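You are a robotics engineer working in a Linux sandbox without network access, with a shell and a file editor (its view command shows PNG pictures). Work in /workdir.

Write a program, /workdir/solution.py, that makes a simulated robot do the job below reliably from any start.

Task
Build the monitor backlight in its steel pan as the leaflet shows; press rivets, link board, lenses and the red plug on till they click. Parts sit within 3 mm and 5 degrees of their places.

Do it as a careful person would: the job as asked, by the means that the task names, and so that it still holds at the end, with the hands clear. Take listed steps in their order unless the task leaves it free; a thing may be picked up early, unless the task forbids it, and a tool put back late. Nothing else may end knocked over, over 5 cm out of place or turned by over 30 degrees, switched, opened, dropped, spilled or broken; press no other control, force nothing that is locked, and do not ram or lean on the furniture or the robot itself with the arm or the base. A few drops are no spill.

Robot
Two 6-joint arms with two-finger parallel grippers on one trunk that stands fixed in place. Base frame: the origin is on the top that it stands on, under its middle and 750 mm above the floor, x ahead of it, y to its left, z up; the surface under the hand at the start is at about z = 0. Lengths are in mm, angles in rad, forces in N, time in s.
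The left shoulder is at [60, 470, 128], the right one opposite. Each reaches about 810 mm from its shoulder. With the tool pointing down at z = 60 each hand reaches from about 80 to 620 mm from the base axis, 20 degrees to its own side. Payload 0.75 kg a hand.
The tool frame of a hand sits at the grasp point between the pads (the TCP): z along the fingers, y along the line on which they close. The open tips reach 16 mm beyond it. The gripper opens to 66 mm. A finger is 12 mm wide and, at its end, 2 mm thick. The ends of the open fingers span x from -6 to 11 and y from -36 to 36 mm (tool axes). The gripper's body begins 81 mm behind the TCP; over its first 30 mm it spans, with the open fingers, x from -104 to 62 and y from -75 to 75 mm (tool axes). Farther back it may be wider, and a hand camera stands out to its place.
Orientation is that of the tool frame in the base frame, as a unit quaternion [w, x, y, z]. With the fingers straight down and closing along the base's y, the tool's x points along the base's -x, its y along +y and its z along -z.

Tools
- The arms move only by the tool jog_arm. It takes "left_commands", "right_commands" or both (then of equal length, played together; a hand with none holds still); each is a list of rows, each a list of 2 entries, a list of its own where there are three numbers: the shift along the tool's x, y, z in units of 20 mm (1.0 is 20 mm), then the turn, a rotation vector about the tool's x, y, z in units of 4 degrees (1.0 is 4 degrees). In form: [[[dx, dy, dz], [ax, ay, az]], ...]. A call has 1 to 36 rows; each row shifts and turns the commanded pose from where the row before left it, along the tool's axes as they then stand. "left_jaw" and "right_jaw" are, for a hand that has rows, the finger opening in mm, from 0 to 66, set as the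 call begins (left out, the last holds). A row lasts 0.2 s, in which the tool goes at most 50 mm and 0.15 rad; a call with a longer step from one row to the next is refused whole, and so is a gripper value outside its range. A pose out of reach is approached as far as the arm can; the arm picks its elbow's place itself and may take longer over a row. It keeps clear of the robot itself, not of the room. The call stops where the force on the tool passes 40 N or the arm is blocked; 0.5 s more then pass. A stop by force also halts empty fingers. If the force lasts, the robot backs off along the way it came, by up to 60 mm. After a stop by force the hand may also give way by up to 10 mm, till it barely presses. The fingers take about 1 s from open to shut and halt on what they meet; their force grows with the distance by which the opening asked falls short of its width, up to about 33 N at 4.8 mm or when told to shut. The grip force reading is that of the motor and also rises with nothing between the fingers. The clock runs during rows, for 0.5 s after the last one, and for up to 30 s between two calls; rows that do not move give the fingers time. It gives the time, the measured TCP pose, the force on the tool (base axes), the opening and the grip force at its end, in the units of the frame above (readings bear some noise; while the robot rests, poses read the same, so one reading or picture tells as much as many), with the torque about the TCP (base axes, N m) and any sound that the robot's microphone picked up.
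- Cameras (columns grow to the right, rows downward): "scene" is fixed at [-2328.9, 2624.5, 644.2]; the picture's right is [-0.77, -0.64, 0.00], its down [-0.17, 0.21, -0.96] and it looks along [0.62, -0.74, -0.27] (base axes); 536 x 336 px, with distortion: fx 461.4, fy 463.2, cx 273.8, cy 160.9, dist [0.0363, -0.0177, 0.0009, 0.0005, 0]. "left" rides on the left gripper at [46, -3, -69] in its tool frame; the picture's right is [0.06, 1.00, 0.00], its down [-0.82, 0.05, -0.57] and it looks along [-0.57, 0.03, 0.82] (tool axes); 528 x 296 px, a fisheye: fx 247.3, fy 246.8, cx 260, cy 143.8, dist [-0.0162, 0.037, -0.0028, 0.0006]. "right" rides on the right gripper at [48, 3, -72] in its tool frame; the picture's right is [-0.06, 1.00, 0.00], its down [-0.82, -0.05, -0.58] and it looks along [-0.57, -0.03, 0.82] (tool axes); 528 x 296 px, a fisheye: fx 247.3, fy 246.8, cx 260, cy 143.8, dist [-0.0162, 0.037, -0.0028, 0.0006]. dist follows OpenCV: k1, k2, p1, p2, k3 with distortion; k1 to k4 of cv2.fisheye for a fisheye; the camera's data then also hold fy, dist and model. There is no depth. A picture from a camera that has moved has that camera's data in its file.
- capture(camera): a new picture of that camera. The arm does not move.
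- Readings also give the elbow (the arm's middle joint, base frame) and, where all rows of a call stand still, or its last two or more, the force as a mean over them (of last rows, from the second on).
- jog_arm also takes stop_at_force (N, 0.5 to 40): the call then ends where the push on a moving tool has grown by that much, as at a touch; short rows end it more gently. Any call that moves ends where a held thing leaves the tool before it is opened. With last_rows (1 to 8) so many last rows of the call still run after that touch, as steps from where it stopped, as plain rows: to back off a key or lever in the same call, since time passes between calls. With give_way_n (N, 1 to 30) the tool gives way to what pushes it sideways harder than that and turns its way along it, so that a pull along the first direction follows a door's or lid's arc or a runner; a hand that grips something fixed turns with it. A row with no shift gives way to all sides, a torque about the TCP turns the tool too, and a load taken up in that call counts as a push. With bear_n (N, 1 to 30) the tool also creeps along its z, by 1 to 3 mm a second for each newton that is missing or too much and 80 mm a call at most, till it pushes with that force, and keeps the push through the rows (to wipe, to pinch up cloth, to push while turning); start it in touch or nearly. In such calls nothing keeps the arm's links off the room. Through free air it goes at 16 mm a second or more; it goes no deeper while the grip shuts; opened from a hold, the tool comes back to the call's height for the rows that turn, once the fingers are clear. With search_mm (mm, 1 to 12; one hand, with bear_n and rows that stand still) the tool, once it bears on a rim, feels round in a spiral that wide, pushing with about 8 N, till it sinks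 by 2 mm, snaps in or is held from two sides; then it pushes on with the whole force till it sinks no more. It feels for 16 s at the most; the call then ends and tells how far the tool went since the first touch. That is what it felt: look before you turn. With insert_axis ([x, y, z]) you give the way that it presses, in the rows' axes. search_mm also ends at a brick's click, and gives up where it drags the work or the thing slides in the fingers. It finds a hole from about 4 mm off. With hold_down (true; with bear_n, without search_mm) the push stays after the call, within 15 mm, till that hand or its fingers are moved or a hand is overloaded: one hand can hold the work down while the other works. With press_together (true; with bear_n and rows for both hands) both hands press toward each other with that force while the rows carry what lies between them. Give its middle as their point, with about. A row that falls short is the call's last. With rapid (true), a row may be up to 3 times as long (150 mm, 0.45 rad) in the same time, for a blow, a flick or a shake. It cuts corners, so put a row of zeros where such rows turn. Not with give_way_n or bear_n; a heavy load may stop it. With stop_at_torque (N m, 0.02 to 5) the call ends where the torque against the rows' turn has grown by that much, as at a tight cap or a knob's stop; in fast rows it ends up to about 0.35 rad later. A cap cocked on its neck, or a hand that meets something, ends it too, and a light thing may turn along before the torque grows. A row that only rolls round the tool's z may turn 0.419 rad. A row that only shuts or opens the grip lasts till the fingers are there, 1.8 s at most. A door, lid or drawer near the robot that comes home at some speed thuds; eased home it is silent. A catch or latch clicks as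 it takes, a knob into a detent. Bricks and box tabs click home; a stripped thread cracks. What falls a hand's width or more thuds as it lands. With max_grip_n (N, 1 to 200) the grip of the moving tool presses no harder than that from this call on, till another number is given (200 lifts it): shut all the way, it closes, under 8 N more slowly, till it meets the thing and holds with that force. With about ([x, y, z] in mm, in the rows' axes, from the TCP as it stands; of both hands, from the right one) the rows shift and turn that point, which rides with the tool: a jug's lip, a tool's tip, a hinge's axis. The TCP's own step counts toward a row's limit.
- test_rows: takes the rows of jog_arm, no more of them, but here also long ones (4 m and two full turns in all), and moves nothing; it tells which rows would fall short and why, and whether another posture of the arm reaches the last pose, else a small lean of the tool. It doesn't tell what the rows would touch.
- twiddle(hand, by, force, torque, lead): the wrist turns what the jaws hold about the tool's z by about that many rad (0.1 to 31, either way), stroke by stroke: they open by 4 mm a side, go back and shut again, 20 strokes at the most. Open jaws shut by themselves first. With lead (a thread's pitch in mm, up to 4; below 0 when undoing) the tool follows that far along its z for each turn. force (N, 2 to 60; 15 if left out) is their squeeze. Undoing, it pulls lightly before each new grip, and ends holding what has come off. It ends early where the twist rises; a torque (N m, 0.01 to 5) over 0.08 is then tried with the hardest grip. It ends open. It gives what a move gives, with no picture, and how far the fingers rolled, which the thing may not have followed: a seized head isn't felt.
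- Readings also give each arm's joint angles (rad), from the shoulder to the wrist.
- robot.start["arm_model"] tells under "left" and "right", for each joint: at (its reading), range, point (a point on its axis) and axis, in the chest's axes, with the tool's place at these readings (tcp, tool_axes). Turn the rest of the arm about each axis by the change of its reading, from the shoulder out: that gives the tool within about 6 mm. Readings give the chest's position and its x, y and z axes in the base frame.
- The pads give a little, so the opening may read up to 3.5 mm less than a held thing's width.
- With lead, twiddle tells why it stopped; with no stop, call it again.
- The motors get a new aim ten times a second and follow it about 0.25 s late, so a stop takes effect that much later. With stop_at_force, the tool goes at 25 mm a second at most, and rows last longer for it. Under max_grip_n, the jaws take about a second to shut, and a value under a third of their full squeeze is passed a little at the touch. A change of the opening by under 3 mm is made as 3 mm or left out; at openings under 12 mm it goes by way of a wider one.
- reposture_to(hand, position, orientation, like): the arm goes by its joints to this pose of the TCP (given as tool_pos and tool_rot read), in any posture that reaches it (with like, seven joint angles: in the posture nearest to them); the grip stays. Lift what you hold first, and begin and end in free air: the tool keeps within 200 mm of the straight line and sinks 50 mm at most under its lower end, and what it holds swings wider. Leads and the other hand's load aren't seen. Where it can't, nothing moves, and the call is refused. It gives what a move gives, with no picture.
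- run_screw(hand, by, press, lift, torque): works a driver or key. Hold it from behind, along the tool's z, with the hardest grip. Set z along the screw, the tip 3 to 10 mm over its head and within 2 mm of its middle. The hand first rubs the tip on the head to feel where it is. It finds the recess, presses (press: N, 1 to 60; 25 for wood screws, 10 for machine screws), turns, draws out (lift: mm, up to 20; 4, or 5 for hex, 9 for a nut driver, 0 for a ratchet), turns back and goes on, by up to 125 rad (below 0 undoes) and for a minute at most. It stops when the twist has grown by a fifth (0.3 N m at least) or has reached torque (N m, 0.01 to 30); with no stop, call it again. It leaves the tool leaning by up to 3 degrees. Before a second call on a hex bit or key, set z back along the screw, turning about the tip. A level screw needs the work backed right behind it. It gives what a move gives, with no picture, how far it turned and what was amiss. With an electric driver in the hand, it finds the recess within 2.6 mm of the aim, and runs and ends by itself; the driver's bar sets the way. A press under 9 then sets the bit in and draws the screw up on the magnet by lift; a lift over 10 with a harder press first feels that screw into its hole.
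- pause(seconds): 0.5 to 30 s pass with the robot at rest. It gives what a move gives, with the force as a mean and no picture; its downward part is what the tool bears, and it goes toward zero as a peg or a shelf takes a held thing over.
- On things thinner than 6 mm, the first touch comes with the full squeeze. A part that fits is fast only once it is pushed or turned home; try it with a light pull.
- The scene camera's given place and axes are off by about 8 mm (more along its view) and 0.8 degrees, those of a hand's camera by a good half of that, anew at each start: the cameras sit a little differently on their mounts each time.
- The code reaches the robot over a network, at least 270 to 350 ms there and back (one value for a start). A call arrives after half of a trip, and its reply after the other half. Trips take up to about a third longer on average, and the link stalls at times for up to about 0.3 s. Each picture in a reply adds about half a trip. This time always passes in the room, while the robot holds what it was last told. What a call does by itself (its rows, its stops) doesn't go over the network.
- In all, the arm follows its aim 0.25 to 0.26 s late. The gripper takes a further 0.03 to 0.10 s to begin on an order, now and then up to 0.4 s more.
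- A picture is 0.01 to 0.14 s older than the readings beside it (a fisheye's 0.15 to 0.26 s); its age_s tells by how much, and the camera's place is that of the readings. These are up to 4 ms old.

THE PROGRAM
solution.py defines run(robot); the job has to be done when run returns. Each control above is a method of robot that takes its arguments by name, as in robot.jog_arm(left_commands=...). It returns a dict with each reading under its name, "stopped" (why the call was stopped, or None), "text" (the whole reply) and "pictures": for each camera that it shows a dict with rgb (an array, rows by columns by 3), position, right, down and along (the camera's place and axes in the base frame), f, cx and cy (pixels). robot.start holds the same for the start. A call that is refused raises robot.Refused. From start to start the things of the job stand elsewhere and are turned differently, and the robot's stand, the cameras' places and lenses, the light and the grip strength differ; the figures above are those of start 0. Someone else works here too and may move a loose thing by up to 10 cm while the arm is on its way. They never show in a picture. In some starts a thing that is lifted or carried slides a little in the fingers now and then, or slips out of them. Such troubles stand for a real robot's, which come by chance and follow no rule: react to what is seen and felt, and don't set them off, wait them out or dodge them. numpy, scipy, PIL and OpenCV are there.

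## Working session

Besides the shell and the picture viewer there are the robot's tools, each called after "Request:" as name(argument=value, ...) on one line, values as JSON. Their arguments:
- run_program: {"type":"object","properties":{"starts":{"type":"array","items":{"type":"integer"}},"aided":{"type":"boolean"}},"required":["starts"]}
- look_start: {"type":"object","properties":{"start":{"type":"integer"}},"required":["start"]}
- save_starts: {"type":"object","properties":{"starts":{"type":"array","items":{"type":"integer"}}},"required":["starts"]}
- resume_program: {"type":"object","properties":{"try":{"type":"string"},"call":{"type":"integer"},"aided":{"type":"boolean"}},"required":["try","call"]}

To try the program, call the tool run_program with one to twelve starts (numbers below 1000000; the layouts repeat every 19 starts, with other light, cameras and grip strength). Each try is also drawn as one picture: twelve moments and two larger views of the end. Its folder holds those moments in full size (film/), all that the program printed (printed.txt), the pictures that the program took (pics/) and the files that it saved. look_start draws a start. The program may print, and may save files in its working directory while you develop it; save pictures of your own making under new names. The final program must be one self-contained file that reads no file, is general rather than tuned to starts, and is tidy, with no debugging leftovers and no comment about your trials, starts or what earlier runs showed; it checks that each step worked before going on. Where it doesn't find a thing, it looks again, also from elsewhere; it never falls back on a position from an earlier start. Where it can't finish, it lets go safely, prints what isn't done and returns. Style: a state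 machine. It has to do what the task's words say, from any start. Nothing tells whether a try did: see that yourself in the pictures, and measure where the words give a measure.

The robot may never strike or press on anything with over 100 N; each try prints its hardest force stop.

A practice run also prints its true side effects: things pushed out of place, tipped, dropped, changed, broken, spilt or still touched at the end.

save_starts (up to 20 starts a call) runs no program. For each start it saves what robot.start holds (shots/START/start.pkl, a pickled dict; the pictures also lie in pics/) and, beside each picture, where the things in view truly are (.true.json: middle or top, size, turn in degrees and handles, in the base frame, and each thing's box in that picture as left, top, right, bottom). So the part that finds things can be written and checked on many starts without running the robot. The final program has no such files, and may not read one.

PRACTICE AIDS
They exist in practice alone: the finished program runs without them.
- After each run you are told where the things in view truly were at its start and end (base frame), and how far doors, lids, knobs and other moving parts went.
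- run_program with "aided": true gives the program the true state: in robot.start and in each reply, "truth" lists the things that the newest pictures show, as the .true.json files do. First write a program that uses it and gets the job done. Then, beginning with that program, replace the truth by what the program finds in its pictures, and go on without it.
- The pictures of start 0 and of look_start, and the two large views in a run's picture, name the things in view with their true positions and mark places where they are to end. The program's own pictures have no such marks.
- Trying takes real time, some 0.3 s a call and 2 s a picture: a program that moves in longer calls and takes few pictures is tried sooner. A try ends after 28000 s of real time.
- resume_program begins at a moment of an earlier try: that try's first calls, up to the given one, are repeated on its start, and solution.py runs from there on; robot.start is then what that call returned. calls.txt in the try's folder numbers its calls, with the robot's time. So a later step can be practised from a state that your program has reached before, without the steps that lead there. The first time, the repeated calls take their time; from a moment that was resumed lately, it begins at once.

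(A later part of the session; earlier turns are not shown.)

```bash
cd /workdir; cat src/d_arm.py src/e_move.py
```

```text
from c_shapes import *
# ---------------------------------------------------------------- one arm: geometry and its errors

UPPER_ARM, FOREARM, WRIST = np.array([59.55, 0, 300.0]), 300.0, 199.7
TOOL = rot(EY * np.pi / 2)
TIP = pose((3.4, 0, 15.5))              # between the fingers' ends, seen from the TCP
FOCUS = pose((0, 0, 100))               # ahead of a camera, where its errors are measured
READING_COVER = np.diag(np.array([0.15, 0.15, 0.15, 0.0012, 0.0012, 0.0012]) ** 2)
JOINT_LOW = np.array([-3.0, -1.7, 0.42, -2.9, 0.2, -3.0])
JOINT_HIGH = np.array([3.0, 1.18, 3.0, 2.9, 2.15, 3.0])


class Kinematics:
    """Joint angles to fingertips in the kit's frame, with the errors that pictures have revealed."""

    def __init__(self, side):
        self.side, self.sign = side, -1.0 if side == "left" else 1.0
        self.shoulder = np.array([60, -470 * self.sign, 128])
        self.offsets, self.base = np.zeros(6), np.eye(4)
        along = unit([-0.579, -0.0345 * self.sign, 0.8147])
        across = unit(np.cross(along, np.cross([-0.0602 * self.sign, 0.998, 0], along)))
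        self.camera = self.mount = pose((48, 0, -88), np.c_[across, np.cross(along, across), along])
        self.mount_weight = np.diag(1 / np.array([6, 6, 6, 0.01, 0.01, 0.01]) ** 2)
        self.sightings, self.cover = [], np.eye(18)

    def chain(self, q):
        """The joints' axes, a point on each, and the TCP, all in the base frame."""
        s = self.sign
        first = about(2, s * q[0])
        second = first @ about(1, q[1])
        third = second @ about(1, q[2] - np.pi / 2)
        fourth = third @ about(0, s * q[3])
        fifth = fourth @ about(1, q[4])
        elbow = self.shoulder + second @ UPPER_ARM
        wrist = elbow + third[:, 0] * FOREARM
        axes = np.array([s * EZ, first[:, 1], first[:, 1], s * third[:, 0], fourth[:, 1], s * fifth[:, 0]])
        points = np.array([self.shoulder, self.shoulder, elbow, wrist, wrist, wrist])
        return axes, points, pose(wrist + fifth[:, 0] * WRIST, fifth @ about(0, s * q[5]) @ TOOL)

    def solve(self, tcp):
        """The joint angles for TCP poses in the base frame; the arm is stretched where one is too far."""
        to = tcp[..., :3, 3] - tcp[..., :3, 2] * WRIST - self.shoulder
        upper, skew, span = norm(UPPER_ARM), np.arctan2(UPPER_ARM[0], UPPER_ARM[2]), np.linalg.norm(to, axis=-1)
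        lift = np.arccos(np.clip((upper ** 2 + span ** 2 - FOREARM ** 2) / (2 * upper * span), -1, 1))
        fold = np.arccos(np.clip((upper ** 2 + FOREARM ** 2 - span ** 2) / (2 * upper * FOREARM), -1, 1))
        turn = np.arctan2(to[..., 1], to[..., 0])
        shoulder = np.arctan2(np.hypot(to[..., 0], to[..., 1]), to[..., 2]) - lift - skew
        elbow = np.pi - fold + skew
        rest = about(1, np.pi / 2 - shoulder - elbow) @ about(2, -turn) @ tcp[..., :3, :3] @ TOOL.T
        return np.stack([self.sign * turn, shoulder, elbow,
                         self.sign * np.arctan2(rest[..., 1, 0], -rest[..., 2, 0]),
                         np.arccos(np.clip(rest[..., 0, 0], -1, 1)),
                         self.sign * np.arctan2(rest[..., 0, 1], rest[..., 0, 2])], -1)

    def tip_at(self, q):
        return self.base @ self.chain(q + self.offsets)[2] @ TIP

    def joints_for(self, tip):
        return self.solve(inv(self.base) @ tip @ inv(TIP)) - self.offsets

    def slopes(self, q, point):
        """How a point that rides on the hand shifts, and how the hand turns, with each joint."""
        axes, points, _ = self.chain(q + self.offsets)
        axes = axes @ self.base[:3, :3].T
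        return np.r_[np.cross(axes, point - apply(self.base, points)).T, axes.T]

    def view_slopes(self, q):
        """The camera's focus and how it moves with the joints' offsets, the base and the camera's mount."""
        focus = self.tip_at(q) @ self.camera @ FOCUS
        base = np.eye(6)
        base[:3, 3:] = np.cross(np.eye(3), focus[:3, 3]).T
        return focus, np.c_[np.kron(np.eye(2), focus[:3, :3].T) @ np.c_[self.slopes(q, focus[:3, 3]), base], np.eye(6)]

    def calibrate(self, rounds=1):
        """Fits the errors to the sightings: (joint angles, the focus as seen, that pose's covariance)."""
        prior = np.diag(1 / np.r_[0.01, 0.02, 0.02, 0.04, 0.04, 0.06, 500, 500, 3, 0.005, 0.005, 1, np.ones(6)] ** 2)
        prior[12:, 12:] = self.mount_weight
        for _ in range(rounds):
            state = np.r_[self.offsets, 0, 0, self.base[2, 3], rotvec(self.base)[:2], 0,
                          log6(inv(self.mount @ FOCUS) @ self.camera @ FOCUS)]
            information, pull = prior.copy(), -prior @ state
            rows = []
            for q, seen, cover in self.sightings:
                focus, slopes = self.view_slopes(q)
                rows.append((slopes, log6(inv(focus) @ seen), np.linalg.inv(cover + READING_COVER)))
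            misses = np.array([miss @ weight @ miss for _, miss, weight in rows])
            for (slopes, miss, weight), trust in zip(rows, 1 / (1 + misses / max(15, 2 * np.median(misses)))):
                information += trust * slopes.T @ weight @ slopes
                pull += trust * slopes.T @ weight @ miss
            self.cover = np.linalg.inv(information)
            step = self.cover @ pull
            self.offsets = self.offsets + step[:6]
            self.base = exp6(step[6:12]) @ self.base
            self.camera = self.camera @ FOCUS @ exp6(step[12:]) @ inv(FOCUS)
        return misses
from d_arm import *
# ---------------------------------------------------------------- one arm: moving

STIFFNESS = np.array([83.0, 260.0, 230.0, 45.0, 80.0, 10.4]) * 1000     # N mm per rad
SWING = np.array([8, 11, 10, 8, 9, 13]) / 1000       # the least that each joint turns on a precise approach
STILL = [[0, 0, 0], [0, 0, 0]]


class Interrupted(Exception):
    """A move was stopped short, or a held part has left the fingers."""


class Link:
    """The connection to the robot, with its latest readings and whether a part was heard to click home."""

    def __init__(self, robot):
        self.robot, self.readings, self.clicked = robot, dict(robot.start), False

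    def call(self, name, **arguments):
        try:
            reply = getattr(self.robot, name)(**arguments)
        except self.robot.Refused as refusal:
            raise Interrupted(str(refusal)) from refusal
        self.readings.update({key: value for key, value in reply.items() if key.startswith(("left_", "right_"))})
        went_in, came_out = (str(reply.get("heard")).rfind(sound) for sound in ("snap", "pop"))
        if went_in != came_out:
            self.clicked = went_in > came_out
        return reply


class Arm(Kinematics):
    """Moves the fingertips to poses in the kit's frame, leading each joint by what holds it back.

    A Kalman filter keeps track of that: six frictions, the weight that makes the arm sag, six wandering offsets.
    """

    def __init__(self, side, link):
        super().__init__(side)
        self.link = link
        self.aim = self.learnt_at = self.solve(self.tcp)
        self.drag = np.r_[4.2, 11.6, 8.2, 2.2, 2.2, 4.6, 9500, np.zeros(6)] / 1000
        self.doubt = np.diag(np.r_[0.9, 1.3, 1.2, 0.7, 0.8, 1.2, 2000, np.full(6, 3)] / 1000) ** 2
        self.blur, self.colours = 1.0, np.ones(3)       # of its camera
        self.load, self.hold = None, np.eye(4)          # the part that it holds, and that part's pose in the fingers
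        self.gripped = 0.0                              # the opening at which it took the part

    def reading(self, name):
        return self.link.readings[f"{self.side}_{name}"]

    @property
    def tcp(self):
        w, x, y, z = self.reading("tool_rot")
        return pose(self.reading("tool_pos"), Rotation.from_quat([x, y, z, w]).as_matrix())

    @property
    def joints(self):
        return self.solve(self.tcp)

    @property
    def tip(self):
        return self.tip_at(self.joints)

    @property
    def opening(self):
        return float(self.reading("grip_width"))

    @property
    def slipped(self):
        return self.load is not None and self.opening < self.gripped - 3

    def command(self, name, **arguments):
        reply = self.link.call(name, **arguments)
        if reply["stopped"] or "now the measured one" in reply["text"]:
            self.aim = self.joints
            raise Interrupted(reply["stopped"] or "out of reach")

    def send(self, aims, speed=40.0, jaw=None, rest=0):
        """Plays joint aims as rows of tool steps, none of them longer than speed (mm)."""
        rows, reached, last = [], [], self.aim
        for aim in aims:
            count, excess = 0, 2
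            while excess > 1:
                count = max(count + 1, int(count * excess))
                frames = [self.chain(q)[2] for q in np.linspace(last, aim, count + 1)]
                steps = np.array([log6(inv(a) @ b) for a, b in zip(frames, frames[1:])])
                excess = max(np.linalg.norm(steps[:, :3], axis=1).max() / speed,
                             np.linalg.norm(steps[:, 3:], axis=1).max() / 0.14, np.abs(aim - last).max() / count / 0.2)
            rows += [[(step[:3] / 20).tolist(), (step[3:] / (4 * DEG)).tolist()] for step in steps]
            reached += list(np.linspace(last, aim, count + 1)[1:])
            last = aim
        rows, reached = rows + [STILL] * rest, reached + [last] * rest
        options = {} if jaw is None else {f"{self.side}_jaw": float(np.clip(jaw, 0, 66))}
        for first in range(0, len(rows), 36):
            self.command("jog_arm", **{f"{self.side}_commands": rows[first:first + 36]}, **options)
            self.aim = reached[first:first + 36][-1]
        if self.slipped:
            raise Interrupted("the fingers are empty")

    def anchor(self):
        """Makes the robot's aim the one that is kept here, from which rows let it drift."""
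        tcp = self.chain(self.aim)[2]
        x, y, z, w = Rotation.from_matrix(tcp[:3, :3]).as_quat().tolist()
        self.command("reposture_to", hand=self.side, position=tcp[:3, 3].tolist(), orientation=[w, x, y, z],
                     like=list(self.reading("joint angles")))

    def leads(self, q, ways):
        """The matrix that turns the filter's state into each joint's lead; ways are 1, -1 or 0 for at rest."""
        hand = apply(self.tip_at(q), (0, 0, -95))
        return np.c_[np.diag(ways), self.slopes(q, hand)[2] / STIFFNESS, np.eye(6)]

    def scatter(self, q, shift, turn):
        """The covariance of the joints when the fingertips scatter by so many mm and rad."""
        back = np.linalg.pinv(self.slopes(q, self.tip_at(q)[:3, 3]))
        return back @ np.diag(np.repeat([shift, turn], 3) ** 2) @ back.T

    def follow(self, path, **options):
        """Goes through these joint angles."""
        last, aims = self.joints, []
        for q in path:
            lead = self.leads(q, np.sign(q - last) * (np.abs(q - last) > 6e-4)) @ self.drag
            if not aims and np.abs(lead + last - self.aim).max() > 0.008:
                aims.append(self.aim + 0.8 * (lead + last - self.aim))
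            aims.append(q + lead)
            last = q
        self.send(aims, **options)

    def rise(self, height, **options):
        """Moves the fingertips straight up."""
        self.follow(self.joints_for(np.array(line(self.tip, shifted(self.tip, height * EZ), 15))), **options)

    def lower(self, tip, clear=0.0, touching=False, jaw=None):
        """Comes slowly down to a pose, straight from clear above it, with every joint turning one way only."""
        end, near, top = self.joints_for(shifted(tip, np.outer((0, clear, clear + 6), EZ)))
        ways = np.where(end - top > -1e-3, 1, -1)
        top = near - ways * np.maximum((near - top) * ways, SWING)
        below = tip[2, 3] + clear - self.tip[2, 3]
        self.follow([self.joints_for(shifted(self.tip, below * EZ)), top] if below > 1 else [top], jaw=jaw)
        self.anchor()
        early = (self.joints - near) * ways > -0.25 * SWING
        if early.any():
            self.follow([np.where(early, near - ways * np.maximum(1.3 * SWING, (near - top) * ways), self.joints)])
        kept = np.exp(-np.abs(end - self.learnt_at).max() / 1.2)
        fade = np.r_[np.ones(7), np.full(6, kept)]
        self.drag, self.doubt, self.learnt_at = self.drag * fade, self.doubt * np.outer(fade, fade), end
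        self.doubt[7:, 7:] += (1.01 - kept ** 2) * self.scatter(end, 1.2, 0.003)
        leads, start = self.leads(end, ways), self.joints
        self.send([q + leads @ self.drag for q in (near, end)[:1 + (clear > 0)]], speed=4)
        telling = np.eye(6)[((self.joints - start) * ways > 0.0015) | ((end - self.joints) * ways > 0)]
        pushed = touching * 4.0 * self.slopes(end, tip[:3, 3])[2] / STIFFNESS
        noise = (self.scatter(end, 0.35, 0.0023) + np.eye(6) * 0.0008 ** 2) * (1 + touching) + np.outer(pushed, pushed)
        note("lower", early * 1, int(telling.sum()), (self.tip - tip)[:3, 3], self.drag[:6] * 1000)
        self.learn(telling @ leads, telling @ (self.aim - self.joints), telling @ noise @ telling.T)

    def learn(self, leads, seen, noise):
        miss, cover = seen - leads @ self.drag, leads @ self.doubt @ leads.T + noise
        cover = cover * max(1, miss @ np.linalg.solve(cover, miss) / 25)
        gain = self.doubt @ leads.T @ np.linalg.inv(cover)
        self.drag, self.doubt = self.drag + gain @ miss, self.doubt - gain @ leads @ self.doubt

    def slide(self, shift):
        """Moves the fingertips by a small shift, making up for what the joints' friction swallows."""
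        goal = wish = shifted(self.tip, shift)
        for _ in range(4):
            self.follow([self.joints_for(wish)], speed=3)
            miss = (goal - self.tip)[:3, 3]
            note("slide", miss)
            if norm(miss[:2]) < 0.35:
                break
            wish = shifted(wish, 0.6 * miss)

    def bear(self, force):
        """Pushes down with this force where the fingertips are."""
        q = self.joints
        self.send([q + self.leads(q, np.zeros(6)) @ self.drag - force * self.slopes(q, self.tip[:3, 3])[2] / STIFFNESS],
                  speed=10)

    def jaws(self, opening):
        self.send([], jaw=opening, rest=3)
```

```bash
cd /workdir; cat src/k_job.py
```

```text
from j_work import *
# ---------------------------------------------------------------- the job


class State(Enum):
    CALIBRATE = auto()      # find the kit, and each arm's errors
    SURVEY = auto()         # look over the table for parts that are not known
    CHOOSE = auto()         # take the next seat, and a part for it or one that is in the way
    INSPECT = auto()        # look closely at that part
    GRASP = auto()
    LAY = auto()            # put it down on the board, to take it anew or to have it out of the way
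    ALIGN = auto()          # hold it over its seat and measure both
    FIT = auto()            # feel it into its seat
    PUSH = auto()           # push it home
    CHECK = auto()          # see that it has stayed there
    PRESS = auto()          # push it home with the fingertips
    AUDIT = auto()          # look over the whole build
    RECOVER = auto()        # after a move that was stopped or a part that slipped
    GIVE_UP = auto()
    FINISH = auto()


# How often a state may come up on the way to one seat.
PATIENCE = {State.CALIBRATE: 3, State.SURVEY: 6, State.CHOOSE: 24, State.INSPECT: 24, State.ALIGN: 14,
            State.RECOVER: 10}
TAPS, ROUNDS, PRESSES, AUDITS = 7, 4, 2, 3


class Job:
    def __init__(self, robot):
        self.cell = Cell(robot)
        self.seats = self.cell.seats
        self.seat = self.part = self.move = self.cord = None
        self.arm, self.pictures = self.cell.arms[0], []
        self.visits = dict.fromkeys(State, 0)
        self.rounds = self.presses = self.audits = self.progress = 0

    def run(self, state=State.CALIBRATE):
        while state:
            self.visits[state] += 1
            if self.visits[state] > PATIENCE.get(state, np.inf):
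                state = State.GIVE_UP
            try:
                state = getattr(self, state.name.lower())()
            except Interrupted as reason:
                print(f"{state.name.capitalize()} was interrupted: {reason}")
                state = {State.GIVE_UP: State.FINISH, State.FINISH: None}.get(state, State.RECOVER)
        undone = [seat.kind.name for seat in self.seats if not seat.part]
        print(f"Not done: {', '.join(undone)}." if undone else "The backlight is built.")

    @property
    def clicked(self):
        return self.cell.link.clicked

    @property
    def height(self):
        """How high the held part is above its target."""
        return (self.arm.tip @ self.arm.hold - self.move.target)[2, 3]

    def shun(self):
        """Has the present part taken in another way next time."""
        if self.move and self.move.part is self.part:
            self.part.shunned.append((self.move.arm.side, self.move.pick))

    def calibrate(self):
        cell, self.pictures = self.cell, []
        for arm in cell.arms[::-1]:
            cell.park(arm)
        for arm in cell.arms:
            pictures = cell.calibrate(arm, 15 + 25 * (self.visits[State.CALIBRATE] - 1))
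            cell.park(arm)
            if not pictures:
                return State.CALIBRATE
            self.pictures += pictures
        cell.floor = Ground([(KIT, np.eye(4))] + surroundings(cell.arms))
        return State.SURVEY

    def survey(self):
        cell, again = self.cell, self.visits[State.SURVEY] - 1
        spots = np.array(OVERVIEWS + WIDER_VIEWS * (again > 0)) + 35 * about(2, 2.4 * again)[:2, 0] * (again > 0)
        pictures, self.pictures = self.pictures + cell.overviews(spots, 25 * (again % 3) * (-1) ** again), []
        if again > 2:
            cell.refuted = []
        cell.take_stock(pictures)
        return State.SURVEY if not again and any(cell.missing(kind) for kind in LOOKS) else State.CHOOSE

    def choose(self):
        cell, self.presses = self.cell, 0
        self.seat = next((seat for seat in self.seats if not seat.part), None)
        if not self.seat:
            return State.AUDIT
        loose = [part for part in cell.parts if not part.seated]
        parts = ([part for part in loose if part.in_pan and len(part.shunned) < 4]
                 or [part for part in loose if part.kind is self.seat.kind])
        if not parts:
            return State.SURVEY
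        self.part = min(parts, key=self.effort) if len(parts) > 1 else parts[0]
        return State.INSPECT

    def effort(self, part):
        if part.kind is not self.seat.kind:
            return -1.0
        move = plan_move(self.cell.arms, part, self.seat.place, self.cell.ground(part), stops=False)
        return min(move.cost if move else np.inf, 2 * REGRASP) + 2.0 * len(part.shunned)

    def inspect(self):
        cell, part, expected = self.cell, self.part, self.part.middle
        pictures = cell.close_views(part, (0, 0, 40, -40)[self.visits[State.INSPECT] % 4])
        if not cell.find_again(part, pictures):
            cell.doubt(part)
            cell.parts.remove(part)
            self.pictures = pictures
            return State.SURVEY
        if norm(part.middle - expected) > 15:
            return State.INSPECT
        if not self.seat.on.part:
            return State.CHOOSE
        if part.kind is not self.seat.kind:
            if not part.in_pan:
                return State.CHOOSE
        elif self.seat.holds(part.place):
            if part.home or part.kind is BAR:
                return self.accept()
            if self.presses < PRESSES:
                return State.PRESS
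        self.cord = cord_near(part, pictures)
        return State.GRASP

    def grasp(self):
        cell, part, ground = self.cell, self.part, self.cell.ground(self.part)
        wanted = part.kind is self.seat.kind
        goal = self.seat.place if wanted else next(s for s in self.seats if s.kind is part.kind).drawn
        move = self.move = plan_move(cell.arms, part, goal, ground, self.cord, direct=wanted)
        if not move:
            part.shunned.append((None, np.eye(4)))
            return State.CHOOSE
        arm = self.arm = move.arm
        note("plan", arm.side, move.final, move.cost, [round(np.arctan2(t[2, 0], -t[2, 2]) / DEG) for t in (move.pick, move.target @ move.grasp)], move.opening, move.target[:3, 3])
        cell.travel(arm, shifted(move.pick, 32 * EZ), jaw=move.opening + 10)
        arm.lower(shifted(move.pick, 23 * EZ))
        merit, place = confirm(part.kind, part.place, [cell.look(arm)], cell.things(part), (1.5, 1.5, 0.2, 0.01, 0.01, 0.05))
        if merit < GLIMPSED:
            self.shun()
            return State.INSPECT
        part.place, move.pick = place, place @ inv(part.place) @ move.pick
        for leeway in (1.8, 1.8, 4.5):
            arm.lower(shifted(move.pick, -0.2 * EZ), 13, touching=True, jaw=move.opening)
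            note("at", arm.tip[:3, 3] - move.pick[:3, 3])
            if norm((arm.tip - move.pick)[:3, 3]) < leeway:
                arm.jaws(0)
                break
        note("grip", arm.opening, move.width)
        if abs(arm.opening - (move.width - 1.2)) > 1.5:
            self.shun()
            if arm.opening < 3:
                cell.doubt(part)
            arm.jaws(move.opening)
            arm.rise(30)
            return State.INSPECT
        off = log6(inv(arm.tip) @ move.pick)
        arm.load, arm.gripped, arm.hold = part, arm.opening, exp6(off * [1, 0, 1, 0, 1, 0]) @ inv(move.grasp)
        self.rounds, self.presses, cell.link.clicked, part.home = 0, 0, False, False
        return State.ALIGN if move.final else State.LAY

    def lay(self):
        arm = self.arm
        tip = self.move.target @ inv(arm.hold)
        self.cell.travel(arm, shifted(tip, 20 * EZ))
        arm.lower(shifted(tip, 11 * EZ))
        arm.lower(shifted(tip, -0.5 * EZ), 4, touching=True)
        note("laid", arm.tip[:3, 3] - tip[:3, 3])
        self.let_go()
        return State.INSPECT

    def put_back(self):
        """Makes the place where the part was taken its target again."""
        move, arm = self.move, self.arm
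        place = move.pick @ arm.hold
        sunk = self.cell.ground().gap(apply(place, self.part.kind.points), 0)
        move.final, move.target, move.release = False, shifted(place, max(-sunk, 0) * EZ), move.opening
        self.shun()
        return State.LAY

    def let_go(self):
        arm = self.arm
        arm.load.place, arm.load = arm.tip @ arm.hold, None
        arm.bear(0)
        arm.jaws(self.move.release)
        arm.rise(28)

    def align(self):
        cell, arm, seat = self.cell, self.arm, self.seat
        self.rounds += 1
        if self.rounds > ROUNDS:
            return self.put_back()
        tip = shifted(self.move.target @ inv(arm.hold), (seat.kind.entry + (6, 9)[self.rounds % 2 == 0]) * EZ)
        cell.travel(arm, shifted(tip, 9 * EZ))
        arm.lower(tip)
        picture = cell.look(arm)
        held, borne = cell.see_load(arm, picture), cell.see_seat(picture, seat)
        if seat.kind is RIVET and (not borne and self.rounds > 1 or norm((seat.drawn - seat.place)[:3, 3]) > 6):
            seat.on.part.seated, seat.on.part = False, None
            return self.put_back()
        if not (held and borne):
            return State.ALIGN
        for tilt in (0, 3, -3, 6, -6):
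            self.move.target = seat.like(self.part.place) @ pose(rotation=rot(arm.hold[1, :3] * tilt * DEG))
            if has_room(arm, cell.ground(), shifted(self.move.target @ inv(arm.hold), 0.8 * seat.kind.engaged * EZ)):
                note("tilt", tilt)
                return State.FIT
        return self.put_back()

    def fit(self):
        arm, kind = self.arm, self.seat.kind
        tip, caught, self.seat.tried = self.move.target @ inv(arm.hold), kind.caught, True
        search = Search(kind.capture, unit((self.move.target - tip @ arm.camera)[:3, 3]))
        for _ in range(TAPS):
            aim = search.best()
            arm.lower(shifted(tip, (*aim, kind.engaged - 1.5)), kind.entry - kind.engaged + 4, touching=True)
            landed = (arm.tip - tip)[:3, 3]
            note("tap", aim, landed)
            if self.height > caught and not self.clicked:
                arm.bear(11 if kind in (BAR, RIVET) else 16)
                note("trial", (arm.tip - tip)[:3, 3], self.clicked)
            if self.height < caught or self.clicked:
                return State.PUSH
            search.missed(landed[:2])
            caught = max(caught, self.height - 1.8)
        return State.ALIGN

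    def push(self):
        arm, kind = self.arm, self.seat.kind
        for leeway in (0.6, 0.3, 0.3) if kind is RIVET else (np.inf,):
            if kind is RIVET:
                self.line_up(leeway)
            for force in (11,) if kind is BAR else (16, 23):
                if not self.clicked and self.height > (1 if kind is BAR else -0.8):
                    arm.bear(force)
                    note("push", force, (arm.tip @ arm.hold - self.move.target)[:3, 3], self.clicked)
            if self.clicked or self.height < kind.firm:
                self.let_go()
                return State.CHECK
        return State.ALIGN

    def line_up(self, leeway):
        """Swings the bar, by the rivet that is in its hole, till that hole is over the pan's."""
        cell, arm, seat, level = self.cell, self.arm, self.seat, self.height + 0.7
        for _ in range(3):
            if self.clicked or self.height < seat.kind.firm or not cell.see_seat(cell.look(arm), seat):
                return
            amiss = (seat.drawn - seat.place)[0, 3]
            if abs(amiss) < leeway:
                return
            arm.slide((amiss, 0, level - self.height))

    def check(self):
        cell, part = self.cell, self.part
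        part.place, part.home = self.seat.like(part.place), self.clicked
        if part.home:
            return self.accept()
        if part.kind is BAR or self.presses >= PRESSES:
            return State.INSPECT
        merit, place = confirm(part.kind, part.place, [cell.look(self.arm)], cell.things(part),
                               (0.7, 0.7, 0.7, 0.01, 0.01, 0.01))
        if merit < FOUND + 0.2 or not self.seat.holds(place):
            return State.INSPECT
        part.place = place
        return State.PRESS

    def accept(self):
        """The part is home in its seat."""
        part, place = self.part, self.seat.like(self.part.place)
        part.place = place @ exp6(log6(inv(place) @ part.place) * [1, 1, 0, 0, 0, 1])
        part.seated, self.seat.part, self.cell.link.clicked = True, part, False
        taken = sum(bool(seat.part) for seat in self.seats)
        if taken > self.progress:
            self.progress, self.visits = taken, dict.fromkeys(State, 0)
        return State.CHOOSE

    def press(self):
        cell, part, kind = self.cell, self.part, self.part.kind
        self.presses += 1
        top = np.r_[part.place[:2, 3], self.seat.place[2, 3] + kind.points[:, 2].max()]
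        headings, leans = (v.ravel() for v in np.meshgrid(np.arange(24) * np.pi / 12, np.array([0, -15, -30]) * DEG))
        rotations = pointing(headings, leans)
        tips = pose(top - 4.95 * rotations[..., 0] * (leans < 0)[:, None], rotations)
        costs = np.array([rate_hand(arm, cell.ground(), tips) + 2 * (leans < 0) for arm in cell.arms])
        side, best = np.unravel_index(costs.argmin(), costs.shape)
        if not np.isfinite(costs[side, best]):
            return State.INSPECT
        arm, tip = cell.arms[side], tips[best]
        self.arm = arm
        cell.travel(arm, shifted(tip, 22 * EZ), jaw=7)
        arm.lower(shifted(tip, 13 * EZ))
        arm.lower(shifted(tip, (kind.engaged - 1.5) * EZ), 5, touching=True)
        note("poke", arm.tip[:3, 3] - tip[:3, 3])
        stands_out = arm.tip[2, 3] - tip[2, 3] > kind.firm + 1.5
        for force in () if stands_out else (23, 32):
            if not self.clicked and arm.tip[2, 3] > tip[2, 3] - 2.5:
                arm.bear(force)
                note("poke", force, arm.tip[:3, 3] - tip[:3, 3], self.clicked)
        arm.bear(0)
        arm.rise(14)
        arm.rise(16, jaw=40)
        if stands_out:
            self.seat.tried = False
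            return State.INSPECT
        return State.CHECK

    def audit(self):
        cell, self.audits = self.cell, self.audits + 1
        pictures = cell.overviews(((0, -60), (0, 55)))
        for seat in self.seats if self.audits <= AUDITS else ():
            part = seat.part
            if any(other.on is seat for other in self.seats):
                continue
            if not best_views(pictures, part.middle, 1):
                pictures += cell.close_views(part)
            merit, place = confirm(part.kind, part.place, best_views(pictures, part.middle, 2), cell.things(part),
                                   (1, 1, 0.7, 0.01, 0.01, 0.01))
            note("audit", part.kind.name, merit)
            if merit < GLIMPSED or not seat.holds(place):
                self.seat, self.part, seat.part, part.seated = seat, part, None, False
                return State.INSPECT
        return State.FINISH

    def recover(self):
        cell, arm, part = self.cell, self.arm, self.part
        if cell.floor is None:
            return State.CALIBRATE
        cell.link.call("pause", seconds=0.6)
        if arm.load and self.clicked:
            self.let_go()
        elif arm.slipped:
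            part.place, arm.load = dropped(part.kind, arm.tip @ arm.hold, cell.ground()), None
        for each in cell.arms:
            if each.tip[2, 3] < TRAVEL - 5:
                if not each.load:
                    each.jaws(each.opening + 5)
                each.rise(TRAVEL - each.tip[2, 3])
        if arm.load:
            return State.ALIGN if self.move.final else State.LAY
        if part not in cell.parts or part.seated:
            return State.CHOOSE
        if self.clicked and part.kind is self.seat.kind:
            return State.CHECK
        self.shun()
        return State.INSPECT

    def give_up(self):
        if self.arm.load:
            self.put_back()
            self.lay()
        return State.FINISH

    def finish(self):
        for arm in self.cell.arms:
            self.cell.park(arm)


def run(robot):
    Job(robot).run()
```

```bash
cd /workdir; cat src/h_plan.py src/j_work.py
```

```text
from g_parts import *
# ---------------------------------------------------------------- planning grasps and ways

TRAVEL = 58.0           # the fingertips' height between places
WALL = -575.0           # how far to the right the upper arm may swing
REGRASP = 4.0           # the cost of putting a part down on the way
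SPOTS = [(-120, y) for y in range(-250, 131, 50)] + [(x, y) for x in (-60, 0, 60, 110) for y in (-165, -210, -280)]
PLUG_SPOTS = [(40, 148), (80, 148), (115, 145), (110, 110), (115, 70), (115, 40)]


class Ground:
    """The height of things as seen from above, in cells of a millimetre, also widened by some margins."""
    CORNER, SIZE = np.array([-420, -660]), np.array([800, 1320])

    def __init__(self, things=(), under=None):
        self.heights = np.zeros(self.SIZE, np.float32) if under is None else under.heights.copy()
        self.widened = {}
        for solids, place in things:
            for solid in solids:
                self.add(solid, place)

    def add(self, solid, place):
        corners = apply(place, solid.points)[:, :2] - self.CORNER
        low, high = (np.clip(v, 0, self.SIZE).astype(int) for v in (corners.min(0), corners.max(0) + 2))
        xs, ys = (np.arange(low[k], high[k]) + self.CORNER[k] for k in (0, 1))
        top, bottom = np.full((len(xs), len(ys)), np.inf), -np.inf
        for plane in solid.planes:
            normal = place[:3, :3] @ plane[:3]
            level = normal @ place[:3, 3] - plane[3] - normal[0] * xs[:, None] - normal[1] * ys
            if normal[2] > -1e-4:
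                top = np.minimum(top, level / max(normal[2], 1e-4))
            else:
                bottom = np.maximum(bottom, level / normal[2])
        patch = self.heights[low[0]:high[0], low[1]:high[1]]
        patch[:] = np.maximum(patch, np.where(top >= bottom, top, 0))

    def height(self, points, margin=0):
        if margin not in self.widened:
            disc = cv2.getStructuringElement(cv2.MORPH_ELLIPSE, (2 * abs(margin) + 1,) * 2)
            self.widened[margin] = (cv2.dilate if margin > 0 else cv2.erode)(self.heights, disc)
        cells = np.clip((points[..., :2] - self.CORNER + 0.5).astype(int), 0, self.SIZE - 1)
        return self.widened[margin][cells[..., 0], cells[..., 1]]

    def gap(self, points, margin):
        """How high the lowest of the points is above what lies within the margin of it."""
        return (points[..., 2] - self.height(points, margin)).min(-1)


def surroundings(arms):
    """Room that is not the hands': the leaflet and cartons behind the kit, the wall, and the robot's stand."""
    leaflet = Solid([(x, y, z) for x, z in ((168, 0), (380, 0), (380, 292)) for y in (-216, 236)], "white")
    things = [([leaflet, box((255, 380), (-660, 660), (0, 90), "any"), box((-420, 380), (-660, -620), (0, 900), "any"),
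                box((-130, 150), (345, 660), (0, 85), "any")], np.eye(4))]
    for arm in arms:
        x, y, _ = arm.shoulder
        things.append(([box((x - 105, x + 105), (y - 105, y + 105), (0, 50), "any"),
                        box((x - 70, x + 70), (y - 70, y + 70), (0, 175), "any"),
                        box((-100, 90), (-470, 470), (0, 30), "any"), box((-60, 45), (-70, 70), (0, 900), "any")],
                       arm.base))
    return things


def raised(tips, height=TRAVEL):
    return shifted(tips, np.maximum(height - tips[..., 2, 3], 12)[..., None] * EZ)


def strain(arm, tips):
    """How awkward these poses are for the arm; infinite where it cannot take them."""
    q = arm.joints_for(tips)
    corner = apply(arm.base, arm.shoulder + 300 * np.sin(q[..., 1, None]) * about(2, arm.sign * q[..., 0])[..., 0])
    cost = (3 * np.maximum(0.95 - q[..., 2], 0) + 3 * np.maximum(0.6 - q[..., 4], 0)
            + 3 * np.maximum(q[..., 4] - 1.95, 0) + 0.12 * q[..., 3] ** 2 + 0.04 * q[..., 5] ** 2
            + 0.03 * np.maximum(WALL + 20 - corner[..., 1], 0))
    return np.where(np.all((q > JOINT_LOW) & (q < JOINT_HIGH), -1) & (corner[..., 1] > WALL), cost, np.inf)


def rate_hand(arm, ground, tips, rolled=False):
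    """The cost of coming straight down to each of these poses, leaving aside what the fingers meet."""
    costs = np.full(tips.shape[:-2], np.inf)
    lean = np.arctan2(tips[..., 2, 0], -tips[..., 2, 2])
    able = (lean < STEEPEST) & (lean > FLATTEST) & (np.abs(tips[..., 2, 1]) < (0.6 if rolled else 0.3))
    some = tips[able]
    above = raised(some)
    cost = np.maximum(strain(arm, some), strain(arm, above)) + 0.7 * lean[able] ** 2 + 20 * some[:, 2, 1] ** 2
    cost[np.abs(arm.joints_for(some) - arm.joints_for(above)).max(-1, initial=0) > 0.6] = np.inf
    near = np.isfinite(cost)
    gap = ground.gap(spread_out(some[near], BODY_POINTS), 8)
    cost[near] += np.where(gap > 3, 0.06 * np.maximum(18 - gap, 0), np.inf)
    costs[able] = cost
    return costs


def finger_gap(ground, tips, openings, margin):
    return ground.gap(spread_out(tips, FINGER_POINTS + FINGER_WAYS * openings[..., None, None]), margin)


def has_room(arm, ground, tip):
    """Whether the hand, with its fingers as they are, can take this pose."""
    return bool(np.isfinite(strain(arm, tip[None])[0]) and ground.gap(apply(tip, BODY_POINTS), 3) > 0
                and finger_gap(ground, tip, np.array(arm.opening + 1), 0) > -1)


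def crowding(gaps, picking):
    """The cost of fingers that have these gaps under them; to pick a part up they may, at need, be stopped short."""
    return np.where(gaps > 0.3, 0, np.where(gaps > (-6.5 if picking else 0), REGRASP - 0.6 * gaps, np.inf))


class Options:
    """For each grasp of a part that lies in a given way: its cost to one arm, and the best pose of the fingers."""

    def __init__(self, arm, kind, place, ground, fingers_too=True, own=None, cord=None):
        tips = kind.equals(place)[:, None] @ kind.grasps
        costs = rate_hand(arm, ground, tips, rolled=kind is PLUG)
        openings = np.broadcast_to(kind.widths + 7, costs.shape).copy()
        able = np.isfinite(costs)
        if fingers_too and able.any():
            some, shut, cost = tips[able], openings[able] - 7, costs[able]
            cost += crowding(finger_gap(ground, some, shut, 1), own)
            tried = []
            for spare, price in ((13, 0.0), (9, 0.15), (6, 0.4)):
                tried.append(price + crowding(finger_gap(own or ground, some, shut + spare, 1), own)
                             + 0.6 * (finger_gap(ground, some, shut + spare, 3) < 0.3)
                             + sum(0.1 * np.clip(-finger_gap(cord, some, shut + gap, 2), 0, 12)
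                                   for gap in (2, spare) if cord))
            costs[able], openings[able] = cost + np.min(tried, 0), shut + np.array([13, 9, 6])[np.argmin(tried, 0)]
        best = costs.argmin(0), np.arange(len(kind.grasps))
        self.costs, self.tips, self.openings, self.place = costs[best], tips[best], openings[best], place


class Move:
    """One carry: which arm takes the part how, and where it leaves it."""

    def __init__(self, arm, part, grasp, start, end, final, cost):
        self.arm, self.part, self.final, self.cost = arm, part, final, cost
        self.grasp, self.width = part.kind.grasps[grasp], part.kind.widths[grasp]
        self.pick, self.opening, self.release = start.tips[grasp], start.openings[grasp], end.openings[grasp]
        self.target = end.tips[grasp] @ inv(self.grasp)


def spare_places(kind, ground):
    """Ways to lay a part down on free spots of the board; the plug's cord is to point away from the pan."""
    places = []
    for spot in PLUG_SPOTS if kind is PLUG else SPOTS:
        for rest in kind.rests:
            upright = not kind.turns and abs(rest[2, 2]) > 0.9
            for turn in [0] if upright else np.arange(12) * np.pi / 6:
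                place = pose((*spot, BOARD_TOP), about(2, turn)) @ rest
                if (ground.height(apply(place, kind.points), 13).max() < BOARD_TOP + 0.5
                        and (kind is not PLUG or place[0, 0] > -0.1)):
                    places.append(place)
    return places


def plan_move(arms, part, seat, ground, cord=None, direct=True, stops=True):
    """The first carry on the cheapest way to the seat, with stops on the board where one grasp will not do."""
    kind, own = part.kind, Ground([part.thing], ground)
    starts = [Options(arm, kind, part.place, ground, own=own, cord=cord) for arm in arms]
    ends = [Options(arm, kind, seat, ground) for arm in arms]
    first = np.array([start.costs for start in starts]) + kind.costs
    for side, tip in part.shunned:
        for row, arm, start in zip(first, arms, starts):
            row += (arm.side == side) * 2.0 * (np.abs(start.tips[:, :3, :3] - tip[:3, :3]).max((1, 2)) < 0.4)
    last = np.array([end.costs for end in ends])
    total = first + last + (0 if direct else np.inf)
    a, g = np.unravel_index(total.argmin(), total.shape)
    move = Move(arms[a], part, g, starts[a], ends[a], True, total[a, g])
    places = spare_places(kind, ground) if stops and move.cost > REGRASP + 1 else []
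    if places:
        halts = [[Options(arm, kind, place, ground, False) for arm in arms] for place in places]
        costs = np.array([[option.costs for option in halt] for halt in halts])
        onward = (costs + kind.costs + last).min((1, 2))
        for _ in range(2):
            arriving = (costs + onward[:, None, None] + REGRASP).min(0)
            onward = np.minimum(onward, (costs + kind.costs + arriving).min((1, 2)))
        far = np.array([0.002 * norm(place[:3, 3] - part.middle)
                        + 0.5 * (kind is PLUG) * norm(rotvec(inv(part.place) @ place)) for place in places])
        total = first + costs + (onward + far)[:, None, None] + REGRASP
        s, a, g = np.unravel_index(total.argmin(), total.shape)
        if total[s, a, g] < move.cost:
            move = Move(arms[a], part, g, starts[a], halts[s][a], False, total[s, a, g])
    return move if np.isfinite(move.cost) else None


class Search:
    """Where a seat is likeliest to be, given the taps that missed it. The camera is least sure along its sight."""
    STEP = 0.2

    def __init__(self, capture, sight):
        xs = np.arange(-4.4, 4.41, self.STEP)
        self.offsets, self.capture, self.odds = np.stack(np.meshgrid(xs, xs), -1), capture, 0
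        for share, across, along in ((1, 0.5, 0.5), (0.05, 1.0, 2.0)):
            weight = np.linalg.inv(across ** 2 * np.eye(2) + along ** 2 * np.outer(sight[:2], sight[:2]))
            self.odds += share * np.exp(-0.5 * np.sum(self.offsets @ weight * self.offsets, -1))

    def best(self):
        hits = cv2.GaussianBlur(self.odds, (0, 0), np.hypot(0.5 * self.capture, 0.4) / self.STEP)
        return self.offsets[np.unravel_index(hits.argmax(), hits.shape)]

    def missed(self, offset):
        self.odds *= 1 - 0.92 / (1 + (np.linalg.norm(self.offsets - offset, axis=-1) / self.capture) ** 6)
from i_find import *
# ---------------------------------------------------------------- the two arms at the kit

# The first pictures: the left TCP's x, y, z, heading and lean in the base frame; the right one mirrors it.
FIRST_VIEWS = ((270, 200, 200, -10, 20), (330, 130, 170, -75, 15), (260, 30, 160, -110, 5),
               (250, 60, 130, 20, 10), (300, 170, 130, -40, -10))
OVERVIEWS = ((-50, -190), (-50, -320), (110, -320), (120, -170), (120, -20), (90, 130), (0, 215), (-90, 0))
WIDER_VIEWS = ((0, -40), (-150, -170), (-70, -420), (60, -420), (190, -330), (110, 260), (-100, 250), (-150, 100))
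FOUND = 0.45            # the least merit of a part that is really there
GLIMPSED = 0.3          # the same for a part that is expected, and may be half hidden


class Cell:
    """Both arms, what is known of the parts, and the ways to look and move among them."""

    def __init__(self, robot):
        self.link = Link(robot)
        self.arms = [Arm("left", self.link), Arm("right", self.link)]
        self.pan = Part(PAN, np.eye(4), seated=True)
        self.parts, self.seats = [self.pan], list_seats(self.pan)
        self.floor = None
        self.refuted = []           # (kind, middle) where a closer look or the fingers found no such part

    def other(self, arm):
        return self.arms[arm is self.arms[0]]

    def things(self, without=None):
        held = [arm.load for arm in self.arms]
        return [(KIT, np.eye(4))] + [part.thing for part in self.parts if part is not without and part not in held]

    def landmarks(self):
        return [(KIT, np.eye(4))] + [part.thing for part in self.parts if part.seated and part.kind in (PAN, BAR)]

    def ground(self, without=None):
        return Ground(self.things(without)[1:], self.floor)

    def missing(self, kind):
        return kind.count - sum(part.kind is kind for part in self.parts)

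    def snap(self, arm):
        picture = Picture(self.link.call("capture", camera=arm.side)["pictures"][arm.side])
        picture.joints, picture.opening, picture.blur = arm.joints, arm.opening, arm.blur
        place_picture(arm, picture)
        return picture

    def look(self, arm):
        """A picture, with its colours balanced and its pose checked against the kit."""
        picture, other = self.snap(arm), self.other(arm)
        hand = [(solids, other.tip @ place) for solids, place in fingers(other.opening) + [(BODY, np.eye(4))]]
        picture.hiding = hand + [(a.load.kind.solids, a.tip @ a.hold) for a in self.arms if a.load]
        factors = picture.balance(self.things())
        if factors is None:
            picture.tint(arm.colours)
        else:
            arm.colours = factors
        fit = fit_camera(picture, self.landmarks(), (1.5, 1.5, 1.5, 0.008, 0.008, 0.008), ((2, 3), (1, 3), (1, 2)))
        if fit.support > 0.35 and fit.count > 80:
            arm.sightings.append((picture.joints, picture.frame @ FOCUS, 2 * fit.cover))
            arm.calibrate()
        place_picture(arm, picture)
        if fit.count > 80:
            fit_camera(picture, self.landmarks(), (0.3, 0.3, 0.3, 0.002, 0.002, 0.002), ((1, 2),))
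        picture.hiding = hand
        return picture

    def calibrate(self, arm, lift):
        """Finds the kit and the arm's errors from pictures of the kit as it is delivered. Gives them if they agree."""
        side, pictures = -arm.sign, []
        kit = self.landmarks() + [(BAR.solids, pose((0, y, REST_TOP), about(2, np.pi / 2))) for y in REST_YS]
        for x, y, z, heading, lean in FIRST_VIEWS:
            tcp = pose((x, side * y, z + lift), pointing(side * heading * DEG, lean * DEG))
            arm.follow([arm.solve(tcp)], jaw=66, rest=1)
            pictures.append(self.snap(arm))
        fit_mount(arm, pictures)
        if fit_arm(arm, pictures, kit) < 3:
            return []
        arm.blur = fit_blur(pictures, kit)
        return pictures

    def park(self, arm):
        spot = arm.base @ pose((270, -arm.sign * 340, 130), pointing(arm.sign * 0.55))
        if norm(arm.tip[:3, 3] - spot[:3, 3]) > 40:
            if self.floor is None:
                arm.follow([arm.joints_for(spot)])
            else:
                self.swing(arm, spot)
            arm.anchor()

    def travel(self, arm, tip, **options):
        self.park(self.other(arm))
        self.swing(arm, tip, **options)

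    def swing(self, arm, tip, **options):
        """Rises, goes over whatever lies between, and comes down to the pose."""
        ground, start = self.ground(), arm.tip
        points = np.r_[BODY_POINTS, FINGER_POINTS[::3] + FINGER_WAYS[::3] * arm.opening]
        if arm.load:
            points = np.r_[points, apply(arm.hold, arm.load.kind.points[::4])]
        ends = [t if t[2, 3] > TRAVEL - 14 else raised(t) for t in (start, tip)]
        first, last = (arm.joints_for(t) for t in ends)
        count = 1 + int(max(np.abs(last - first).max() / 0.12, norm(tip[:3, 3] - start[:3, 3]) / 30))
        tips = np.array([arm.tip_at(q) for q in np.linspace(first, last, count + 1)])
        level = np.linspace(ends[0][2, 3], ends[1][2, 3], count + 1)
        tips = shifted(tips, np.maximum(level - tips[:, 2, 3], 0)[:, None] * EZ)
        lifts = np.clip(14 - ground.gap(spread_out(tips, points), 8), 0, 90) * (count > 1)
        lifts = (lifts[:, None] - 12 * np.abs(np.subtract.outer(*[np.arange(count + 1)] * 2))).max(0)
        tips = list(shifted(tips, lifts[:, None] * EZ))
        arm.follow(arm.joints_for(np.array(line(start, tips[0]) + tips[1:] + line(tips[-1], tip))), **options)

    @staticmethod
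    def facing(arm, point):
        return np.arctan2(*(point - apply(arm.base, arm.shoulder))[1::-1])

    def viewpoint(self, arm, point, ground, lean, heading, ahead):
        """A pose near the given lean and heading that has the point so far ahead of the fingers, and its cost."""
        turns, leans = (v.ravel() for v in np.meshgrid(np.arange(-150, 151, 15), np.arange(-35, 41, 5)))
        rotations = pointing(self.facing(arm, point) + turns * DEG, leans * DEG)
        tips = pose(point - rotations @ ahead, rotations)
        tips = shifted(tips, np.maximum(TRAVEL - 10 - tips[:, 2, 3], 0)[:, None] * EZ)
        costs = 0.4 * rate_hand(arm, ground, tips) + ((leans - lean) / 33) ** 2 + ((turns - heading) / 81) ** 2
        costs[finger_gap(ground, tips, np.full(len(tips), 66.0), 8) < 6] = np.inf
        return tips[costs.argmin()], costs.min()

    def views(self, point, angles, ahead):
        """Pictures of a point, one for each (lean, heading), by the arm that is better placed."""
        ground, point = self.ground(), np.array(point, float)
        plans = [[self.viewpoint(arm, point, ground, *pair, ahead) for pair in angles] for arm in self.arms]
        costs = [np.mean([min(cost, 20) for _, cost in plan]) + 0.002 * norm(arm.tip[:3, 3] - point)
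                 for arm, plan in zip(self.arms, plans)]
        arm, pictures = self.arms[np.argmin(costs)], []
        for tip, cost in plans[np.argmin(costs)]:
            if np.isfinite(cost):
                self.travel(arm, tip, jaw=66, rest=1)
                pictures.append(self.look(arm))
        return pictures

    def close_views(self, part, turn=0):
        if part.kind is BAR:
            return self.views(part.middle, ((-22, 35 + turn), (12, -20 + turn)), (-12, 0, 85))
        return self.views(part.middle, ((-30, 45 + turn), (20, turn), (-18, -40 + turn)), (-6, 0, 45))

    def overviews(self, spots, turn=0):
        return [picture for spot in spots for picture in self.views((*spot, 10), [(20, turn)], (-30, 0, 100))]

    def sockets(self, kind):
        """Where such a part may stand upright: in a holder, or in a seat that is not known to be taken."""
        return HOLDERS.get(kind, []) + [seat.place for seat in self.seats
                                        if seat.kind is kind and seat.tried and seat.on.part and not seat.part]

    def credit(self, kind, sightings):
        """The sightings that are to be believed, the best first; those in places that proved empty count less."""
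        rated = []
        for merit, place in sightings:
            doubts = sum(k is kind and norm(spot - apply(place, kind.middle)) < 9 for k, spot in self.refuted)
            rated.append((merit - 0.25 * min(doubts, 2), place))
        return [place for merit, place in sorted(rated, key=merit_of, reverse=True) if merit > FOUND]

    def take_stock(self, pictures):
        """Adds the parts that are missing, as far as the pictures show them; large ones come first."""
        for kinds in ((BAR, LINK, PLUG), (LENS, RIVET)):
            kinds = [kind for kind in kinds if self.missing(kind)]
            traces = Traces(shown(kinds[-1], pictures), self.things(), self.floor) if kinds else None
            for kind in kinds:
                for place in self.credit(kind, traces.sightings(kind, self.missing(kind) + 2, self.sockets(kind))):
                    part = Part(kind, place)
                    if self.missing(kind) and all(norm(p.middle - part.middle) > 10 for p in self.parts if not p.seated):
                        self.parts.append(part)

    def find_again(self, part, pictures):
        """Corrects the part's place by close pictures. Gives whether they show it near where it was."""
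        traces = Traces(shown(part.kind, pictures), self.things(part), self.floor)
        found = self.credit(part.kind, traces.sightings(part.kind, 2, self.sockets(part.kind), part.place))
        if found:
            part.place = found[0]
        return bool(found)

    def doubt(self, part):
        self.refuted.append((part.kind, part.middle))

    def see_load(self, arm, picture):
        """Finds where the held part sits between the fingers, also if it has slid. Gives whether it is seen."""
        kind, pivot, things = arm.load.kind, arm.tip @ pose((0, 0, -1.5)), self.things()
        turn, expected, tried = 0.02 if kind is BAR else 0.05, arm.tip @ arm.hold, []
        picture = shown(kind, [picture])[0]
        patch = Patch(picture, apply(expected, kind.core), kind.reach + 9, things, True)
        for x, z, pitch in ((0, 0, 0), (2.5, 1.3, 0), (-2.5, -1.3, 0), (0, 3, 0), (0, 0, 4), (0, 0, -4), (0, 1, 8), (0, 1, -8)):
            start = pivot @ exp6(np.array([x, 0, z, 0, pitch * turn, 0.0])) @ inv(pivot) @ expected
            fit = Fit([picture], [(kind.solids, start)], things, pivot, (0.6, 0.4, 0.45, 0.01, turn, 0.02),
                      ((2, 4), (1, 3), (1, 2)), 2.0)
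            gain = patch.gain(kind.solids, fit.motion @ start)
            tried.append((0.6 * fit.support + gain * (0.9 if tried else 1) - 0.05 * bool(tried), fit.support, fit.motion @ start))
            note("load", (x, z, pitch), fit.support, gain, fit.twist[:3], fit.twist[3:] / DEG)
        _, support, place = max(tried, key=merit_of)
        note("held", int(np.argmax([t[0] for t in tried])), support, log6(inv(pivot) @ place @ inv(expected) @ pivot) * np.repeat([1, 1 / DEG], 3))
        if support > 0.3:
            arm.load.place, arm.hold = place, inv(arm.tip) @ place
        return support > 0.3

    def see_seat(self, picture, seat):
        """Finds where the pan has got to in its jig, then the part that bears the seat. Gives whether that is seen."""
        built, bearer = [part for part in self.parts if part.seated], seat.on.part
        others = self.things()[:1] + [part.thing for part in self.parts if not part.seated]
        fit = Fit([picture], [part.thing for part in built], others, pose(seat.place[:3, 3]),
                  (0.6, 0.6, 0.1, 0.0005, 0.0005, 0.004), ((1, 3), (1, 2)))
        for part in built:
            part.place = fit.motion @ part.place
        if bearer is not self.pan:
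            others, tried = others + [part.thing for part in built if part is not bearer], []
            pin = bearer.place @ pose((0, PIN_Y, 0))
            for swing in (0, 2.5, -2.5, 5, -5) if seat.kind is RIVET else (0,):     # an unriveted bar swings on its pin
                start = pin @ turned(2, swing / (PIN_Y - BOSS_Y)) @ inv(pin) @ bearer.place
                fit = Fit([picture], [(bearer.kind.solids, start)], others, pose(seat.place[:3, 3]),
                          (0.8, 0.3, 0.05, 0.0005, 0.0005, 0.006), ((1, 4), (1, 2)), 2.0)
                tried.append((fit.support - 0.03 * bool(swing), fit, fit.motion @ start))
            _, fit, bearer.place = max(tried, key=merit_of)
            note("bearer", fit.support, fit.count, fit.twist[:3], "off", seat.place[:3, 3] - seat.drawn[:3, 3])
        return fit.support > 0.3
```

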